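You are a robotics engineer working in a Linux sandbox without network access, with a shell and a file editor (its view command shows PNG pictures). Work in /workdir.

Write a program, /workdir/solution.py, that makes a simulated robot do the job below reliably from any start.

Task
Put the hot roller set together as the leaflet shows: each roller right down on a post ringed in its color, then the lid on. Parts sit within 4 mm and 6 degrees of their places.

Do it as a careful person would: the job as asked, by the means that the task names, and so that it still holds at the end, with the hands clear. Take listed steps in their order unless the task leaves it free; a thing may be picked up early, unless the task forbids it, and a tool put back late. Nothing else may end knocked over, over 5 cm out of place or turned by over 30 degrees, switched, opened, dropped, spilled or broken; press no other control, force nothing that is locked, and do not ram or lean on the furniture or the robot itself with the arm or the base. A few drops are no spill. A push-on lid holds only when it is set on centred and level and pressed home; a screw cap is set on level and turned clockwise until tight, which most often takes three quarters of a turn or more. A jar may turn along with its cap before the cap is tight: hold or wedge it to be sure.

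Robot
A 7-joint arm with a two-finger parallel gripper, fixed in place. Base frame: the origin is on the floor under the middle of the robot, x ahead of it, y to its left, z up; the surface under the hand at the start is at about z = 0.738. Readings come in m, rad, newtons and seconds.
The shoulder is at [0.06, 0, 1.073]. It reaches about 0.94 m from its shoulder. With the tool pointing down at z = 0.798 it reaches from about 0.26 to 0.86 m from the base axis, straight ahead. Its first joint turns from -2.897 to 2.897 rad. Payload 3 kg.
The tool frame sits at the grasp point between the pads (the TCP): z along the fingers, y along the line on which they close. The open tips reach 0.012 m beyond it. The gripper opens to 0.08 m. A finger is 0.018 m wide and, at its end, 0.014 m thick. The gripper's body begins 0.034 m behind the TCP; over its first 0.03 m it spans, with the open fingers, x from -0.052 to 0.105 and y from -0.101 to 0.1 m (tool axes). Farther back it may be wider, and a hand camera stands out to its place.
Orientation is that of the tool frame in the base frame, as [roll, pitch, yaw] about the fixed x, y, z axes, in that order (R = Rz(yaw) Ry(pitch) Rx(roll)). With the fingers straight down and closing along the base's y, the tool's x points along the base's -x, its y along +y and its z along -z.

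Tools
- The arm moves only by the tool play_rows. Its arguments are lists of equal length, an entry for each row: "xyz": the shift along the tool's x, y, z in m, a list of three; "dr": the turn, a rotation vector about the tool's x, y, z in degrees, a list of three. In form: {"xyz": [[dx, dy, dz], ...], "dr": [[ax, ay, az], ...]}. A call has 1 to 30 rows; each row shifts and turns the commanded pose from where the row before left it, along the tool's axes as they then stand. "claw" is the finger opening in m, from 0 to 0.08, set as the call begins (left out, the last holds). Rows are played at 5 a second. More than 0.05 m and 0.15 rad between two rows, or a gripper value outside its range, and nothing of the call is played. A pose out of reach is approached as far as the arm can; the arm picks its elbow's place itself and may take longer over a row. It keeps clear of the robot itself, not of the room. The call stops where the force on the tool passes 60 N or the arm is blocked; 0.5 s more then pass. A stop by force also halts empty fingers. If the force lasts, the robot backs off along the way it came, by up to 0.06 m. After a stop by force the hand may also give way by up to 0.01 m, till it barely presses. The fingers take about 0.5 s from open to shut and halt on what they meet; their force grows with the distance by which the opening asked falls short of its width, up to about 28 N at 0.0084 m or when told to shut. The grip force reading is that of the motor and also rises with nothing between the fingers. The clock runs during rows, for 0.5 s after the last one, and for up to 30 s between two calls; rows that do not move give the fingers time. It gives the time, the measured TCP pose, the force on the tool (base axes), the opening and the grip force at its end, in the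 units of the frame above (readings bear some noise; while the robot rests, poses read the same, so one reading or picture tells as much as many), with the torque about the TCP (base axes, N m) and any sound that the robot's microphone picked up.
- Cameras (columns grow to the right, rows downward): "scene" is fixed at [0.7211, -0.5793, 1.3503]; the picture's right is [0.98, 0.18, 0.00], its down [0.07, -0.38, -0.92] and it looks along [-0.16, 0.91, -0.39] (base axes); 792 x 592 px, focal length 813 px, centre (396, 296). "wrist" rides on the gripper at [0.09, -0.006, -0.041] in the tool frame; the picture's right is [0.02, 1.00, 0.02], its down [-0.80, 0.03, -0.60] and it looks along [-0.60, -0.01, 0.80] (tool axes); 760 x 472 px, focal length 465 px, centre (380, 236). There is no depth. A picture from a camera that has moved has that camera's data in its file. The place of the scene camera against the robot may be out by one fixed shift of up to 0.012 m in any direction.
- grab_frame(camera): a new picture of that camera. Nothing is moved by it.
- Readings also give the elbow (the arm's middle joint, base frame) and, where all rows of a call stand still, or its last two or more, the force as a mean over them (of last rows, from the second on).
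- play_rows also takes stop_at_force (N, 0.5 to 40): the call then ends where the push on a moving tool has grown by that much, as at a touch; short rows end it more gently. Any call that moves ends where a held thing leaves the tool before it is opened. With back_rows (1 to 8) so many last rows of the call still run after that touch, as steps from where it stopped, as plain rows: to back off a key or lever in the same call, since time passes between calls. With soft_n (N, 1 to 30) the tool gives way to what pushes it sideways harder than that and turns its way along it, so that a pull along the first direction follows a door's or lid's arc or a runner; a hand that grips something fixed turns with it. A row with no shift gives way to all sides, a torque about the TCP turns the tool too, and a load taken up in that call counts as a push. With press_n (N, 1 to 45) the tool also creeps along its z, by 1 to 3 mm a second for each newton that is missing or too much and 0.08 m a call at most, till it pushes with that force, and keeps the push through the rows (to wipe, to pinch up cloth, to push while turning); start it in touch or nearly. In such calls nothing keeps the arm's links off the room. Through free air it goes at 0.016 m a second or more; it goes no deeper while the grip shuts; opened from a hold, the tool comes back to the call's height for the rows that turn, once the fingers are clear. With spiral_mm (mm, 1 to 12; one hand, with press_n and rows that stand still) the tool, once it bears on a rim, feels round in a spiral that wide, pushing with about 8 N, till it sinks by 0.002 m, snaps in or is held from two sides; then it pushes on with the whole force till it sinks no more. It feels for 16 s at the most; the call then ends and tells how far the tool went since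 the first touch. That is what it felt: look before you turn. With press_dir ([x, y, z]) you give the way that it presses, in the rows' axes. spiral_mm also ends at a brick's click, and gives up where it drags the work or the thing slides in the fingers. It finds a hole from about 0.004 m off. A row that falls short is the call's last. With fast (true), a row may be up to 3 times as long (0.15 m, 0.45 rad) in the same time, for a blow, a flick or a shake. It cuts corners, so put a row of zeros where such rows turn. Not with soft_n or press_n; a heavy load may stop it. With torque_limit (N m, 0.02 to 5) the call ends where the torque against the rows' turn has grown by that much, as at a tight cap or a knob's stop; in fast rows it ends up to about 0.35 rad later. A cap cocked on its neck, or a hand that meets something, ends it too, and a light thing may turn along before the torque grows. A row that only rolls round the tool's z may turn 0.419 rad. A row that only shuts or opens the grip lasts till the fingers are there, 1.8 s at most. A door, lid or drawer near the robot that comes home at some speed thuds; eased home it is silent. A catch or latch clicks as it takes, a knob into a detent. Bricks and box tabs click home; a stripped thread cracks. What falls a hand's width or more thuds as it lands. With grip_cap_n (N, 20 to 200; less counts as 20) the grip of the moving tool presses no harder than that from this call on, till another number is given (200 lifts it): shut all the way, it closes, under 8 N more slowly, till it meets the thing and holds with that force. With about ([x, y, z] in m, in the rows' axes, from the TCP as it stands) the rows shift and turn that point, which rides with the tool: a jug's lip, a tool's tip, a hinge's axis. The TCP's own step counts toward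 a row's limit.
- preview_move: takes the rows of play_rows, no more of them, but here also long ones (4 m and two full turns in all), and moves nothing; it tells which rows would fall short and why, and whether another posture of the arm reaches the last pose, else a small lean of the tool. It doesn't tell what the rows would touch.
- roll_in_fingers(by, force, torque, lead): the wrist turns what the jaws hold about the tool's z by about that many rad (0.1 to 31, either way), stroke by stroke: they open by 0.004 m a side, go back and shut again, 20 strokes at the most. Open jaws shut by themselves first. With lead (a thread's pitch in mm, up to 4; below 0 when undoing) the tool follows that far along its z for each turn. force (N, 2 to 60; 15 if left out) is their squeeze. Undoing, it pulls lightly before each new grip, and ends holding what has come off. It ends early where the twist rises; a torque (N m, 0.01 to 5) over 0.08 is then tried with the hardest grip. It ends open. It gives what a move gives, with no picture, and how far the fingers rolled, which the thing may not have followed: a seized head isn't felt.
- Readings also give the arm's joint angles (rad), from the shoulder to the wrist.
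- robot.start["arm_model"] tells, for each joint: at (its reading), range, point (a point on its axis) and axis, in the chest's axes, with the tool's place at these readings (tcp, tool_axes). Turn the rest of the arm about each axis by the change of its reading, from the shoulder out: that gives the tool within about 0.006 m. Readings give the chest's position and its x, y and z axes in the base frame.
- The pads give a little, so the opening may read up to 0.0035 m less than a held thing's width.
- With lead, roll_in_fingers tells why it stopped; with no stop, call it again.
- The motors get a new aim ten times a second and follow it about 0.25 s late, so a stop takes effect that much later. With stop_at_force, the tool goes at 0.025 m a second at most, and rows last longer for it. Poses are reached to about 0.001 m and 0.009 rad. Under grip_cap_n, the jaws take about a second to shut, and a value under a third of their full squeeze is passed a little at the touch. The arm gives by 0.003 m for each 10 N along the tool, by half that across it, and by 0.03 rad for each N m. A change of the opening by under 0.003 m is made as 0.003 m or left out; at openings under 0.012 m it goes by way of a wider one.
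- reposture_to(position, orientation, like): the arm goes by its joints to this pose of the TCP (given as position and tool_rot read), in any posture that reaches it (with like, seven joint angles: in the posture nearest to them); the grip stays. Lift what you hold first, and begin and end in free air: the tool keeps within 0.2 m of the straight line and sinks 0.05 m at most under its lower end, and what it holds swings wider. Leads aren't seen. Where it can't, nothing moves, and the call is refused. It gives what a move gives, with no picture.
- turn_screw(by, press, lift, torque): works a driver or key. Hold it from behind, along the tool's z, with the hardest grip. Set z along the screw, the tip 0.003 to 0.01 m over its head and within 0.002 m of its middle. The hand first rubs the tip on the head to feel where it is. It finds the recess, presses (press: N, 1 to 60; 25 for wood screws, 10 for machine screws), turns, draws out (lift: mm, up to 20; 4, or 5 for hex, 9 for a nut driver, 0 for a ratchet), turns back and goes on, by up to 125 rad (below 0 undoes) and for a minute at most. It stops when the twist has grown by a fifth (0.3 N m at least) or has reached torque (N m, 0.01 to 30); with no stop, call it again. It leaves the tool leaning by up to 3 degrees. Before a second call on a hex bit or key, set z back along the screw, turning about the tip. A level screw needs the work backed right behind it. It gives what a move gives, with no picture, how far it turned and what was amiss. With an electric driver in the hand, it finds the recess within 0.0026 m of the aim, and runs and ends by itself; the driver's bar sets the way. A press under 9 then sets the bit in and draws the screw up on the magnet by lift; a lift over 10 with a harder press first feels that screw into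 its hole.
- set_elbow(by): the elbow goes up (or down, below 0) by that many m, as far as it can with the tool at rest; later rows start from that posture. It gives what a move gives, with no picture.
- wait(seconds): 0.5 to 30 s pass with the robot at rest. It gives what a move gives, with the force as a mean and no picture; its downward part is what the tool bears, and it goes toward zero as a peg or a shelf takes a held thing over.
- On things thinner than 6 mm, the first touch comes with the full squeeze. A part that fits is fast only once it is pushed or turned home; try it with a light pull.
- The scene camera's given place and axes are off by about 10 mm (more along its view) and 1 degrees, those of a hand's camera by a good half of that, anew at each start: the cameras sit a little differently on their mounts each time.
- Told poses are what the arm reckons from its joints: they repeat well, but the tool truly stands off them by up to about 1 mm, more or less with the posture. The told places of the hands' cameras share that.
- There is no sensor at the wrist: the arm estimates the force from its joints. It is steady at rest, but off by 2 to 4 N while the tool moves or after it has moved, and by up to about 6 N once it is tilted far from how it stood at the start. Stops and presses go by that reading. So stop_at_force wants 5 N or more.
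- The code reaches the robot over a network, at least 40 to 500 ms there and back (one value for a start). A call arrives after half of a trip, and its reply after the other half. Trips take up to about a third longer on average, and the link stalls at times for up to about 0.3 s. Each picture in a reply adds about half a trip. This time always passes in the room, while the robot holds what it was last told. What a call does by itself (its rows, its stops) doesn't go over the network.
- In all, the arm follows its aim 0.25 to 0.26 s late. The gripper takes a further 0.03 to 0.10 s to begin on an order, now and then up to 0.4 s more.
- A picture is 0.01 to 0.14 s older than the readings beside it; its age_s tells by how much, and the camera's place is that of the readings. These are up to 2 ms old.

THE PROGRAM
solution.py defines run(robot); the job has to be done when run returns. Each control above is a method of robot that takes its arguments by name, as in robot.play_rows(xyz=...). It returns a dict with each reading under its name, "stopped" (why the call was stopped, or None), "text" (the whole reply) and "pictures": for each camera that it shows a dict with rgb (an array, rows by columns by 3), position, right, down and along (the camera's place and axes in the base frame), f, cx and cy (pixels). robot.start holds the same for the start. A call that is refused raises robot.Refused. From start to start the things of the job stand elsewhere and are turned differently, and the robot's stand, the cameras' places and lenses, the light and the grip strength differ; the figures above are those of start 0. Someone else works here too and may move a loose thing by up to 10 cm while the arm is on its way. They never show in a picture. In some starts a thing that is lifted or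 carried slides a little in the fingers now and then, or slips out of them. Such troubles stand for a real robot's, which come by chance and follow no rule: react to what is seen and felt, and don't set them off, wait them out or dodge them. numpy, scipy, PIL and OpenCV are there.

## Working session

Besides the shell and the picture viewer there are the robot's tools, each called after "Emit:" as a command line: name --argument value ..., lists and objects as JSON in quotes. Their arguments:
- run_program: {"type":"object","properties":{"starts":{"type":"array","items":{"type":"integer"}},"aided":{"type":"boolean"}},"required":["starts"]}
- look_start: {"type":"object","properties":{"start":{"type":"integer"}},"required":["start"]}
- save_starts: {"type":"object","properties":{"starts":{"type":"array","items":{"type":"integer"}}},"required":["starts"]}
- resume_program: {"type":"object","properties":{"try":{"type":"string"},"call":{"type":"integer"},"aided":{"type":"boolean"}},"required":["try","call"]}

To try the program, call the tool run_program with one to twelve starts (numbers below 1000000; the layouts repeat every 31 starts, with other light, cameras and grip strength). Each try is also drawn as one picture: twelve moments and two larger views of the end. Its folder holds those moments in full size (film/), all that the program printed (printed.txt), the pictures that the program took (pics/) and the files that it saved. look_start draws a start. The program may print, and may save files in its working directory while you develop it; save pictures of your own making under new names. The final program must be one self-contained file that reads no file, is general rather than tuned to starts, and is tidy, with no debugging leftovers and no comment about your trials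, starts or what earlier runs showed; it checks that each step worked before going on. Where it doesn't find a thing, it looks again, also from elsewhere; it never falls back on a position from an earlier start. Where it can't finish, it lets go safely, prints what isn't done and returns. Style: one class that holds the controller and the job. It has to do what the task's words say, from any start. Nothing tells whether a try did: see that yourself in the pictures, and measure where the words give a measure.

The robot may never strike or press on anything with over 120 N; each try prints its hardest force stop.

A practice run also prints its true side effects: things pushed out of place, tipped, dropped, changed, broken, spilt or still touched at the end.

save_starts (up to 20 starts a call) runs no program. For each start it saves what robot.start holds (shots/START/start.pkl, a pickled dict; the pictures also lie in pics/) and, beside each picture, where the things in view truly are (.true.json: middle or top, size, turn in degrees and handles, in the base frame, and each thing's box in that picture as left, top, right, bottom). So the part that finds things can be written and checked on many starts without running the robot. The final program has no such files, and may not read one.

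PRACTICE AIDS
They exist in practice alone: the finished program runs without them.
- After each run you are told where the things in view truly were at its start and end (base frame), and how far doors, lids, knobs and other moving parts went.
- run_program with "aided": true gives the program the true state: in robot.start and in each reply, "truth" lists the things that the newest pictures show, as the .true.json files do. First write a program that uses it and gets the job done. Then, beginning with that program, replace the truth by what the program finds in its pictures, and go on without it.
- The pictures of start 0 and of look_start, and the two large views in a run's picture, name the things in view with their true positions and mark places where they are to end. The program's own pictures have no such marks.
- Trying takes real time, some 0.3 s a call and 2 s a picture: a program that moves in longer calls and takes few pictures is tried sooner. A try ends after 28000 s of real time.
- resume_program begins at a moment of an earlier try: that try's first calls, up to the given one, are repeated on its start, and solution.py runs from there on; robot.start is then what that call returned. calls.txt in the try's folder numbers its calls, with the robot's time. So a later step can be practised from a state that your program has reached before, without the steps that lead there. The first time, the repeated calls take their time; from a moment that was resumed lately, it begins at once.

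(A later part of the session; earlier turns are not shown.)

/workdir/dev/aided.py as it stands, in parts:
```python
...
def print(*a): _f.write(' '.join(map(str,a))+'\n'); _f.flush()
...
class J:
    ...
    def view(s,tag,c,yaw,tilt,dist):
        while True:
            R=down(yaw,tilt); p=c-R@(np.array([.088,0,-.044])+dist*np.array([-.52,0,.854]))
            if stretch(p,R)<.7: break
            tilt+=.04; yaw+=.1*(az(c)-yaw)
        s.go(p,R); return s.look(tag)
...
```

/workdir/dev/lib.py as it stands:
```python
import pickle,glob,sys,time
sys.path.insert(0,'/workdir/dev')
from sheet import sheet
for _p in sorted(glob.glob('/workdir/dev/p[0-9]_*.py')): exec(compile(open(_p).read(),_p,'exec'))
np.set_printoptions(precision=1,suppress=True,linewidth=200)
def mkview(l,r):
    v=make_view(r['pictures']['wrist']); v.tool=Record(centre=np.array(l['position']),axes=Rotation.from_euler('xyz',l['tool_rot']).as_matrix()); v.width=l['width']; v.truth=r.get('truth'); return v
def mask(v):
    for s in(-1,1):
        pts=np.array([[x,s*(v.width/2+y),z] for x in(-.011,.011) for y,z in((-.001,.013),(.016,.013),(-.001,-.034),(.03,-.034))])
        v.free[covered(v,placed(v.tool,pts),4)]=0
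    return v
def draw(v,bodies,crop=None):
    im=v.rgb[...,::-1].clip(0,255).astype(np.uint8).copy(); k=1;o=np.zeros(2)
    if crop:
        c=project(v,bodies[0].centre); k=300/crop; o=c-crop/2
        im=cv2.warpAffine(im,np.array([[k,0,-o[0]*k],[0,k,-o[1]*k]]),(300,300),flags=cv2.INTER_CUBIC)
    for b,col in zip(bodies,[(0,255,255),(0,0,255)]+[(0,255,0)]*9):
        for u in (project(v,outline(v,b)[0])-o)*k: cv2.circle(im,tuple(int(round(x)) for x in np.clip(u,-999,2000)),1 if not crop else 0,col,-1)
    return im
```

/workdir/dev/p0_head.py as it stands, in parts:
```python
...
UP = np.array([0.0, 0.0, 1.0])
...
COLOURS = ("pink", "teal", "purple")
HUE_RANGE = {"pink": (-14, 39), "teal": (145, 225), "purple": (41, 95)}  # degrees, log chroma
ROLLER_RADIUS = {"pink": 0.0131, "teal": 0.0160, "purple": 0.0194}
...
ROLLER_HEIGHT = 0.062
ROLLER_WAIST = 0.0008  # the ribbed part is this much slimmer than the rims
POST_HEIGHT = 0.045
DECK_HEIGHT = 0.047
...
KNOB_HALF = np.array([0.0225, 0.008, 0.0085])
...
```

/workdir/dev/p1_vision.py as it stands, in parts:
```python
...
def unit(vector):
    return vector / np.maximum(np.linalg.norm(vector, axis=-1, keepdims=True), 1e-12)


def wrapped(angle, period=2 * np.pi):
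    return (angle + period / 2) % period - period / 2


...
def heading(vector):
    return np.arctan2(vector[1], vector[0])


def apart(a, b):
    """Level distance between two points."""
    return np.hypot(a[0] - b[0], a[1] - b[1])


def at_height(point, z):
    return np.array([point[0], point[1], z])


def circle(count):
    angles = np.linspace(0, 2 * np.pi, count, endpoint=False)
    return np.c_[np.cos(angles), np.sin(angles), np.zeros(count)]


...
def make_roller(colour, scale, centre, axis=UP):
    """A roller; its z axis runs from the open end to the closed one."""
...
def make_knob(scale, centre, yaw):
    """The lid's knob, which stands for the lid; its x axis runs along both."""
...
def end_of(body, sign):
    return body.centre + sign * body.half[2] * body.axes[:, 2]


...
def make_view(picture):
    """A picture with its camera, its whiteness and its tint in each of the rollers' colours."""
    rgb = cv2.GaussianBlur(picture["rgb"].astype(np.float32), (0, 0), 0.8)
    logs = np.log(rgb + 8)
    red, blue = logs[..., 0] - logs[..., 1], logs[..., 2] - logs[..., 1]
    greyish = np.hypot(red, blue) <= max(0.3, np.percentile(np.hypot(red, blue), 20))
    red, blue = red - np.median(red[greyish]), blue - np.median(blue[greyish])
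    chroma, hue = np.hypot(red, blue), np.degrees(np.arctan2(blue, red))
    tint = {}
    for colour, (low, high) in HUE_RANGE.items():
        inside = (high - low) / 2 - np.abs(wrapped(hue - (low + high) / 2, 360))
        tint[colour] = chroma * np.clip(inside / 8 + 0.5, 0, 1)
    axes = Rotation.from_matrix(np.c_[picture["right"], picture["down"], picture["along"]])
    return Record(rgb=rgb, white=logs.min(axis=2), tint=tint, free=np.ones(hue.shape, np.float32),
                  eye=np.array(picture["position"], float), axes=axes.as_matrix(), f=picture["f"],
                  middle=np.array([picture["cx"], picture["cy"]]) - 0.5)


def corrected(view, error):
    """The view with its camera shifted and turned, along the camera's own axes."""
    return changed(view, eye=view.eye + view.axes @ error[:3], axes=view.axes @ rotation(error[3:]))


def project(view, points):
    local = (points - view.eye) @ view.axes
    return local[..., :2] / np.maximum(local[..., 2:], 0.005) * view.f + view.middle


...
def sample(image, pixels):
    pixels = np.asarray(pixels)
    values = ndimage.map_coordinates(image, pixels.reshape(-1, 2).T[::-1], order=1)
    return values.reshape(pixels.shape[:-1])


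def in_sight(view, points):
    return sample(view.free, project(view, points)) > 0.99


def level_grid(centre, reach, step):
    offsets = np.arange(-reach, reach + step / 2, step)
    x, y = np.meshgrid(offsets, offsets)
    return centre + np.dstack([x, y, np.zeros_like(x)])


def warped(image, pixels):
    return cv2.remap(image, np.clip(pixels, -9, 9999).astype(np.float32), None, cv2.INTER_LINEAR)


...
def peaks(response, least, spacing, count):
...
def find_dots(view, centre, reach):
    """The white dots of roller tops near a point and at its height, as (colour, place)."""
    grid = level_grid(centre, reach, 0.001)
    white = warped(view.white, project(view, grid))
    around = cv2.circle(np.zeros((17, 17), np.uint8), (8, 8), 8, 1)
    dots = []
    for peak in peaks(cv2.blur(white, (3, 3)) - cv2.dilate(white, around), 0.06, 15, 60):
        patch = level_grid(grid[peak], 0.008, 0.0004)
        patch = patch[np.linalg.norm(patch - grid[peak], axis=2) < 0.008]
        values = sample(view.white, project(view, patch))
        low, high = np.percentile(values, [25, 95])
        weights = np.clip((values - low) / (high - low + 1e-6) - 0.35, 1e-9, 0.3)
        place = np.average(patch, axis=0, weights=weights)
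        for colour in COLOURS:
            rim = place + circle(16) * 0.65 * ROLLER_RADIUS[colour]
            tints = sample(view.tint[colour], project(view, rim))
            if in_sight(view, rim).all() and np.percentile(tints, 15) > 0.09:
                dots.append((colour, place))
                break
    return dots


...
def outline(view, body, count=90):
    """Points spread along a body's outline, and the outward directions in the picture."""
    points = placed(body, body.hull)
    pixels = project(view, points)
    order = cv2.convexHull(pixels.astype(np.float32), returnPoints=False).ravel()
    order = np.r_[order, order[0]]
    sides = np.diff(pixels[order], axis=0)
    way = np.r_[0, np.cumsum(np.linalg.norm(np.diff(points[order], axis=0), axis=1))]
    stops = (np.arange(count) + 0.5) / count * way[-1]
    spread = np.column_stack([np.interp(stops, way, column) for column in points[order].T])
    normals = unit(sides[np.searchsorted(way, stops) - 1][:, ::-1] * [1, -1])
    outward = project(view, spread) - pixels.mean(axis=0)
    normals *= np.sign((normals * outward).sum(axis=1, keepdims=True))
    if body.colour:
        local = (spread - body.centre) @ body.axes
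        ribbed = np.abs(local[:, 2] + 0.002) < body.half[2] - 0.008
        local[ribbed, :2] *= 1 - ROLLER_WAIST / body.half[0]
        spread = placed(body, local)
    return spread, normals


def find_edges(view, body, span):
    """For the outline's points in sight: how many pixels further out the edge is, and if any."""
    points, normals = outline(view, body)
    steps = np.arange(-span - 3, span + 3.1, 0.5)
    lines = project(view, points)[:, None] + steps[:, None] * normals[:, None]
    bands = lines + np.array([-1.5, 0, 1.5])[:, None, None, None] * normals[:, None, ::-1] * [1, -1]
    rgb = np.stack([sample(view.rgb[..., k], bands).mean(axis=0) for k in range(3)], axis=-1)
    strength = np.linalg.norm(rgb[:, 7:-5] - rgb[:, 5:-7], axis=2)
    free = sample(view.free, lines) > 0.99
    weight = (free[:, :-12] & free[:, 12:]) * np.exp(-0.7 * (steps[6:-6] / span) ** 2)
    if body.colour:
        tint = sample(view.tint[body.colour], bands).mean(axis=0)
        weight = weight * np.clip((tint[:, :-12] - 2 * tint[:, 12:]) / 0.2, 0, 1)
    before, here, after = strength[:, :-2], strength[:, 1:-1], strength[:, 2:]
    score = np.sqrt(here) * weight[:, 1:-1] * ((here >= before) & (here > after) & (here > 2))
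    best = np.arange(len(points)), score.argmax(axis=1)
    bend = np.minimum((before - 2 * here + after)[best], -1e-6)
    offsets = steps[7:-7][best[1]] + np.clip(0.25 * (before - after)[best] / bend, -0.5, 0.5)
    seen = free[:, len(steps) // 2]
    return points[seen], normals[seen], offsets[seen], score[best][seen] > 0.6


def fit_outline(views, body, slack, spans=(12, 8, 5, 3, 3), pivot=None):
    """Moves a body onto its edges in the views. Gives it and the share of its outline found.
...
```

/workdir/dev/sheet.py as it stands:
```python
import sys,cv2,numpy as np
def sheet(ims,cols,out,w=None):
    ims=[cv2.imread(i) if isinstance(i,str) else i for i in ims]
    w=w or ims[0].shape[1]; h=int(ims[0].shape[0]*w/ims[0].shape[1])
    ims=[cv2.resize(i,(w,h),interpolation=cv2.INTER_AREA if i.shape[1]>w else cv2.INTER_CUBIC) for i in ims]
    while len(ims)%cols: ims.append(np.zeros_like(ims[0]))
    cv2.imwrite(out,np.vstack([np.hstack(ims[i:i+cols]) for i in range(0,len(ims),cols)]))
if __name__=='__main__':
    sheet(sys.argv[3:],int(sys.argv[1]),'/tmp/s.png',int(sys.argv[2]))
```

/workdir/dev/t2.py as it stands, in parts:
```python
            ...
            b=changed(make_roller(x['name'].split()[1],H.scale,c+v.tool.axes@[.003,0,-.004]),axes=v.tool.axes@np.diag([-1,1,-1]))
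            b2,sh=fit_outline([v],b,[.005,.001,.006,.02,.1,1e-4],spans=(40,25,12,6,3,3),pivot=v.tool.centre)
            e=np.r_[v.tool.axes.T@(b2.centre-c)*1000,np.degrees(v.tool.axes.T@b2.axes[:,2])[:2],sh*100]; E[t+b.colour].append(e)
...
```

View /tmp/s.png

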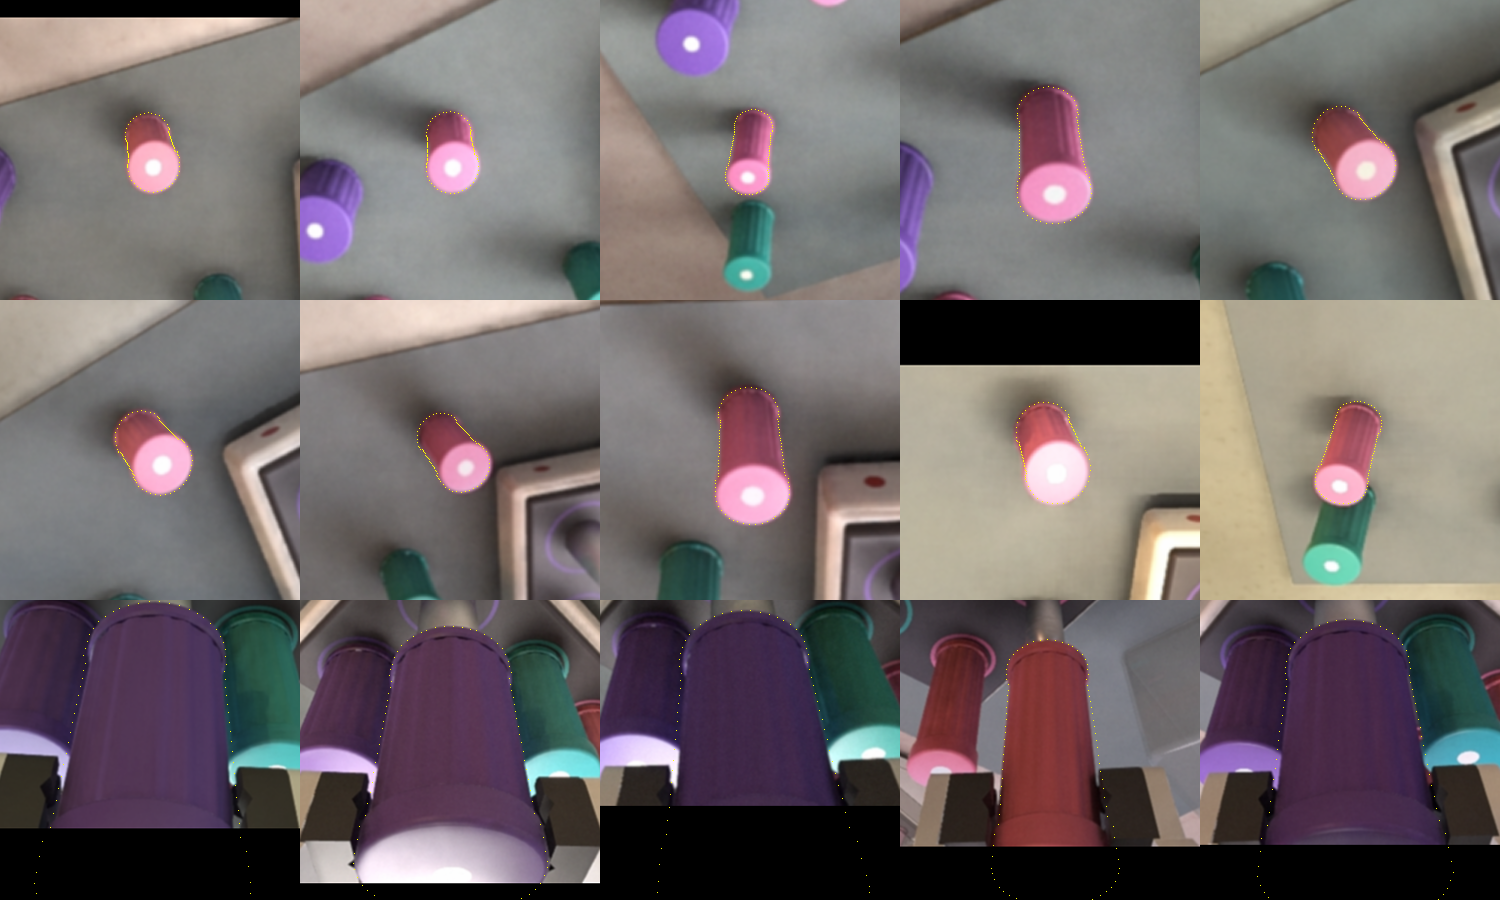

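```bash
cd /workdir; python - <<'E'
import re
s=open('dev/p0_head.py').read()
s=s.replace('"pink": (-14, 39)','"pink": (-32, 39)')
open('dev/p0_head.py','w').write(s)
s=open('dev/p1_vision.py').read()
s=s.replace("""    tint = {}
""","""    glaring = (rgb[..., 0] > np.maximum(230, rgb[..., 2])) & (np.abs(hue - 60) < 40)
    hue[glaring] = 15  # pink looks purple where its red is clipped
    tint = {}
""")
s=s.replace("""        for colour in COLOURS:
            rim = place + circle(16) * 0.65 * ROLLER_RADIUS[colour]
            tints = sample(view.tint[colour], project(view, rim))
            if in_sight(view, rim).all() and np.percentile(tints, 15) > 0.09:
                dots.append((colour, place))
                break
""","""        face = place + circle(16) * 0.009
        tints = {c: sample(view.tint[c], project(view, face)) for c in COLOURS}
        if in_sight(view, face).all() and np.percentile(sum(tints.values()), 15) > 0.06:
            front = unit(at_height(view.eye - place, 0))
            below = place - np.outer(np.linspace(0.008, 0.03, 8), UP)
            sides = {c: sample(view.tint[c], project(view, below + front * ROLLER_RADIUS[c]))
                     for c in COLOURS}
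            dots.append((max(COLOURS, key=lambda c: tints[c].mean() + 0.5 * sides[c].mean()), place))
""")
s=s.replace("np.clip((tint[:, :-12] - 2 * tint[:, 12:]) / 0.2, 0, 1)","np.clip((tint[:, :-12] - 2 * tint[:, 12:]) / 0.2, 0.3 * (span < 7), 1)")
open('dev/p1_vision.py','w').write(s)
E
cat > dev/t3.py <<'E'
from lib import *
from collections import defaultdict
cal=pickle.load(open('dev/cal.pkl','rb')); E=defaultdict(list)
for f,(err,H) in cal.items():
    L=pickle.load(open(f,'rb')); zb=H.centre[2]-DECK_HEIGHT*H.scale; n=0
    for i,(t,l,r) in enumerate(L):
        if t not in('hover','roller'): continue
        v=mask(corrected(mkview(l,r),err)); h=ROLLER_HEIGHT*H.scale
        for c,p in find_dots(v,at_height(v.tool.centre,zb+h),.06):
            b=make_roller(c,H.scale,p-UP*h/2); pts,n,off,fd=find_edges(v,b,4); z=((pts-b.centre)@b.axes)[:,2]/H.scale*1000
            mm=off*((pts-v.eye)@v.axes[:,2])/v.f*1000
            for zz,m in zip(z[fd],mm[fd]): E[t,c,np.digitize(zz,[-29.5,-27,-25,-10,10,21,24,29])].append(m)
for t in('hover','roller'):
  for c in COLOURS: print(t,c,[(round(float(np.median(E[t,c,k])),2),len(E[t,c,k])) for k in range(9)])
E
python dev/t3.py
```

```text
hover pink [(0.03, 500), (0.03, 59), (0.04, 59), (-0.23, 417), (-0.34, 517), (-0.31, 288), (-0.1, 118), (-0.02, 123), (-0.01, 649)]
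hover teal [(0.03, 550), (0.04, 57), (0.01, 57), (-0.27, 347), (-0.39, 484), (-0.36, 274), (-0.25, 89), (-0.09, 118), (-0.05, 695)]
hover purple [(-0.0, 656), (-0.0, 65), (-0.1, 37), (-0.19, 364), (-0.45, 522), (-0.34, 295), (-0.24, 91), (-0.12, 118), (-0.06, 935)]
roller pink [(-0.66, 518), (0.06, 61), (0.04, 60), (-0.18, 396), (-0.34, 517), (-0.21, 311), (-0.11, 97), (-0.25, 150), (0.09, 633)]
roller teal [(0.01, 578), (-0.06, 60), (-0.03, 51), (-0.34, 369), (-0.44, 488), (-0.3, 275), (-0.29, 62), (-0.2, 126), (0.05, 714)]
roller purple [(0.09, 768), (-0.03, 72), (-0.09, 50), (-0.21, 431), (-0.44, 586), (-0.08, 314), (-0.21, 86), (-0.1, 148), (0.02, 1061)]
```

```bash
cd /workdir; sed -i 's/^ROLLER_WAIST = 0.0008/ROLLER_WAIST = 0.0012/' dev/p0_head.py; sed -i 's/np.abs(local\[:, 2\] + 0.002) < body.half\[2\] - 0.008/np.abs(local[:, 2] + 0.001) < body.half[2] - 0.008/' dev/p1_vision.py
cat >> dev/p1_vision.py <<'E'


def crossing(view_a, point_a, view_b, point_b):
    """Where the sight lines through two points pass each other, and by what distance."""
    a, b = unit(point_a - view_a.eye), unit(point_b - view_b.eye)
    s, t = np.linalg.lstsq(np.c_[a, -b], view_b.eye - view_a.eye, rcond=None)[0]
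    on_a, on_b = view_a.eye + s * a, view_b.eye + t * b
    return (on_a + on_b) / 2, np.linalg.norm(on_a - on_b)


def find_bars(view, centre, reach, scale):
    """Pale bars like the knob's top near a point and at its height, as (contrast, place, yaw)."""
    grid = level_grid(centre, reach, 0.002)
    pixels = project(view, grid)
    pale = cv2.morphologyEx(warped(view.white, pixels), cv2.MORPH_OPEN, np.ones((4, 4), np.uint8))
    pale = cv2.morphologyEx(pale, cv2.MORPH_TOPHAT,
                            cv2.getStructuringElement(cv2.MORPH_ELLIPSE, (23, 23)))
    pale = cv2.GaussianBlur(pale * warped(view.free, pixels), (0, 0), 4)
    length, width, depth = KNOB_HALF * scale
    frames = Rotation.from_rotvec(np.outer(np.arange(18) * np.pi / 18, UP)).as_matrix()
    row = np.linspace(-1, 1, 5)
    face = np.array([[x * (length - 0.004), y * (width - 0.0035), 0] for x in row for y in (-1, 1)])
    sides = [np.c_[row * (length - 0.005), [s * (width + 0.003)] * 5, 0 * row] for s in (-1, 1)]
    sides += [np.c_[[s * (length + 0.003)] * 5, row * (width - 0.004), 0 * row] for s in (-1, 1)]
    face = np.einsum("aij,pj->api", frames, face)
    sides = np.einsum("aij,spj->aspi", frames, np.array(sides))
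    bars = []
    for peak in peaks(pale, 0.04, 11, 25):
        places = level_grid(grid[peak], 0.012, 0.002).reshape(-1, 1, 1, 3)
        facing = sides.mean(axis=2) @ (view.eye - grid[peak]) > 0
        beside = places[:, None] + sides - facing[..., None, None] * UP * 2 * depth
        inner = sample(view.white, project(view, places + face))
        outer = sample(view.white, project(view, beside))
        outer = np.where(outer > 0, outer, 9).mean(axis=-1)
        steps = np.clip(inner.min(axis=-1)[..., None] - outer, -0.3, 0.4)
        score = steps.min(axis=-1) + steps.mean(axis=-1) - 2 * inner.std(axis=-1)
        i, j = np.unravel_index(score.argmax(), score.shape)
        top = project(view, places[i, 0] + face[j])
        if score[i, j] > 0.1 and sum(sample(view.tint[c], top).mean() for c in COLOURS) < 0.25:
            bars.append((score[i, j], places[i].ravel(), j * np.pi / 18))
    return sorted(bars, key=lambda bar: -bar[0])


def fit_knob(views, sightings, scale):
    """The knob from the bars that were seen in each of the views; None if no two agree."""
    best, best_share = None, 0.6
    for a, b in product(range(len(views)), repeat=2):
        for (_, place_a, yaw_a), (_, place_b, yaw_b) in product(sightings[a], sightings[b]):
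            top, miss = crossing(views[a], place_a, views[b], place_b)
            turn = wrapped(yaw_b - yaw_a, np.pi)
            if a < b and miss < 0.007 and abs(turn) < 0.5 and abs(top[2] - place_a[2]) < 0.05:
                guess = make_knob(scale, top - UP * KNOB_HALF[2] * scale, yaw_a + turn / 2)
                for lean, bonus in ((0.003, 0.06), (0.3, 0.0)):
                    knob, share = fit_outline(views, guess, [0.005] * 3 + [lean, lean, 0.2],
                                              spans=(8, 8, 6, 4, 3, 3))
                    if share + bonus > best_share:
                        best, best_share = knob, share + bonus
    return best
E
sed -i 's/\[.005,.001,.006,.02,.1,1e-4\]/[.005,.001,.006,.02,.1,1e-4]/' dev/t2.py; python dev/t2.py | grep -v '^slide' | tail -30
cat > dev/t4.py <<'E'
from lib import *
cal=pickle.load(open('dev/cal.pkl','rb')); E=[]; ims=[]
for f,(err,H) in cal.items():
    L=pickle.load(open(f,'rb')); zb=H.centre[2]-DECK_HEIGHT*H.scale; t0=time.time()
    V=[mask(corrected(mkview(l,r),err)) for t,l,r in L if t=='lid']
    if not V: continue
    x=[x for x in V[0].truth if x['name']=='heater lid'][0]; c=at_height(x['centre'],zb+.097*H.scale)
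    S=[find_bars(v,c,.25,H.scale)[:3] for v in V]
    k=fit_knob(V[1:],S[1:],H.scale)
    d=' '.join('['+','.join(('*' if apart(p,c)<.006 else '')+'%.2f'%s for s,p,y in b)+']' for b in S)
    if k is None: print(f[9:17],None,d); continue
    e=np.r_[k.axes.T@(end_of(k,1)-c)*1000,np.degrees(wrapped(heading(k.axes[:,0])-np.radians(x['yaw']),np.pi)),np.degrees(np.arccos(k.axes[2,2]))];E.append(e)
    v=[mask(corrected(mkview(l,r),err)) for t,l,r in L if t=='final'][0]; c2=at_height(H.centre,zb+.136*H.scale)
    print(f[9:17],e,'%.2f'%fit_outline(V[1:],k,[1e-5]*6,(3,))[1],d,'final',[('*' if apart(p,c2)<.006 else '')+'%.2f'%s for s,p,y in find_bars(v,c2,.1,H.scale)[:3]],'%.1fs'%(time.time()-t0))
    ims+=[draw(v,[k],140) for v in V[1:]]
print(np.mean(E,0),np.std(E,0)); sheet(ims[:15],5,'/tmp/s.png')
E
python dev/t4.py
```

```text
extra start15/ rollers 0 pink [468.2 -96.7 -15.5]
extra start17/ rollers 0 teal [113.7 161.7 -15.8]
extra start17/ roller 11 purple [165.  150.7 -15.4]
extra start17/ roller 23 purple [-25.5 217.2 -16.8]
extra start18/ rollers 0 purple [ 70.1 209.7 -16.6]
extra start20/ rollers 0 pink [472.7 -94.6 -17.2]
extra start20/ roller 17 purple [139.1 172.1 -14.9]
extra start21/ rollers 0 purple [-49.2 -49.2 -15.9]
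miss start22/ rollers 0 small pink roller
extra start3/l rollers 0 teal [166.8 244.4 -16.1]
extra start3/l roller 17 purple [222.8 164.6 -13.3]
extra start4/l rollers 0 purple [118.2 168.7 -16.1]
extra start4/l rollers 0 teal [ 77.7 169.7 -16.9]
extra start4/l rollers 0 purple [108.  243.  -16.4]
extra start6/l roller 35 teal [-39.  279.5 -16.8]
rollers 88 [0.  0.2 0.1] [0.8 0.5 1.1] [2.4 1.6 2.7]
z pink 98 [-0.2] [0.9] [2.1]
z teal 146 [-0.2] [0.7] [2.2]
z purple 206 [-0.] [0.6] [1.9]
roller 248 [ 0.2  0.  -0.2] [0.9 0.5 0.9] [3.  2.2 3.4]
hover 114 [ 0.2  0.1 -0. ] [0.6 0.5 0.7] [1.9 1.2 1.5]
grippedpink 30 [ 0.7  0.2 -0.5  0.4 -0.1 89.7] [ 0.8  0.3  1.5  0.6  0.4 18.1] [  3.6   0.9   4.3   1.7   0.7 100. ]
track held 89 [0.1 0.1 0. ] [0.3 0.3 0.1] [0.9 0.8 0.2]
heldpink 29 [ 0.5  0.  -0.   0.4 -0.  96.3] [0.7 0.6 0.9 0.5 0.5 3. ] [  1.7   1.2   2.3   1.4   1.  100. ]
dtip 85 [ 0.1  0.2 -0.1] [0.7 0.3 1.1] [3.4 1.1 5.2]
track check 88 [ 0.1  0.1 -0. ] [0.2 0.2 0.1] [0.6 0.5 0.3]
grippedteal 29 [ 0.4  0.1  0.2  0.4  0.  94.4] [0.6 0.5 0.8 0.6 0.5 2.8] [  1.9   1.1   1.7   2.1   1.  100. ]
heldteal 28 [ 0.3  0.1  0.   0.4 -0.  95.7] [0.7 0.5 0.9 0.6 0.6 2.4] [  2.9   1.4   2.3   1.8   1.3 100. ]
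grippedpurple 29 [ 0.   0.   0.5  0.  -0.  93.3] [0.5 0.4 0.8 0.4 0.3 3.1] [  1.1   1.    1.7   0.9   0.5 100. ]
heldpurple 28 [ 0.3  0.1 -0.1  0.3 -0.1 94.1] [0.7 0.4 1.1 0.5 0.3 4.4] [  2.2   0.9   2.    1.7   0.7 100. ]
start10/ [-1.4 -1.   0.6 -1.   0. ] 0.75 [*0.54,0.39,0.30] [0.47,*0.42,0.29] [*0.74] final ['*0.49', '0.46', '0.28'] 0.7s
start12/ [ 0.9 -2.2  2.8  0.3  0. ] 0.71 [*0.79,0.40,0.30] [*0.75,0.30,0.21] [*0.77,0.19,0.11] final ['*0.55', '0.36', '0.22'] 0.7s
start9/l [-0.3  0.9  1.4 -0.2  0. ] 0.86 [*0.56,0.43,0.29] [0.45,*0.36,0.29] [*0.52,0.28,0.27] final ['*0.60', '0.23'] 0.7s
start13/ [-1.3  0.2  0.2 -0.3  0. ] 0.70 [*0.78,0.30,0.22] [*0.73,0.41,0.22] [*0.39,0.27,0.18] final ['*0.80', '0.35', '0.24'] 0.7s
start14/ [ 1.8  0.4 -0.7 -0.3  0. ] 0.88 [*0.73,0.44,0.23] [*0.64,0.52,0.41] [*0.74,0.21,0.12] final ['*0.63', '0.60', '0.60'] 0.7s
start15/ [ 2.  -0.5 -0.6  0.8  0. ] 0.82 [*0.69,0.42,0.20] [*0.65,0.26] [*0.77,0.12] final ['*0.42', '0.21', '0.11'] 0.7s
start17/ [-1.1 -0.5  0.1  0.1  0. ] 0.92 [*0.62,0.46,0.17] [*0.48,0.42,0.39] [*0.69,0.22,0.11] final ['*0.55', '0.27', '0.22'] 0.7s
start18/ [-1.5  0.9  0.1  0.1  0. ] 0.87 [*0.75,0.21,0.21] [*0.67,0.18,0.11] [*0.43,0.12] final ['*0.79', '0.20'] 0.7s
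start20/ [-2.1  0.1  0.   0.4  0. ] 0.83 [*0.73,0.50,0.29] [*0.64,0.45,0.27] [*0.71,0.13] final ['*0.70', '0.34', '0.29'] 0.6s
start22/ [-1.7  0.4 -0.7 -0.9  0. ] 0.86 [*0.64,0.30,0.26] [*0.50,0.28,0.25] [*0.56,0.11] final ['*0.73', '0.40', '0.26'] 0.7s
start25/ [ 1.5  0.3 -0.3 -0.3  0. ] 0.83 [*0.78,0.22,0.19] [*0.62,0.29,0.28] [*0.75,0.16,0.12] final ['*0.60', '0.37', '0.19'] 0.7s
start3/l [ 1.3 -0.8  0.7 -0.1  0. ] 0.86 [*0.67,0.32,0.23] [*0.63,0.63,0.57] [*0.78,0.19,0.10] final ['*0.49', '0.23', '0.15'] 0.7s
start4/l [ 1.8  0.3 -1.   0.6  0. ] 0.90 [*0.75,0.21,0.12] [*0.75,0.28,0.27] [*0.60,0.16] final ['*0.55', '0.25'] 0.6s
start6/l [ 1.7 -0.5 -0.3  0.5  0. ] 0.86 [*0.74,0.30,0.28] [*0.68,0.30,0.24] [*0.70,0.21,0.12] final ['0.30', '0.26', '0.21'] 0.7s
[ 0.1 -0.1  0.2 -0.   0. ] [1.5 0.8 1.  0.5 0. ]
```

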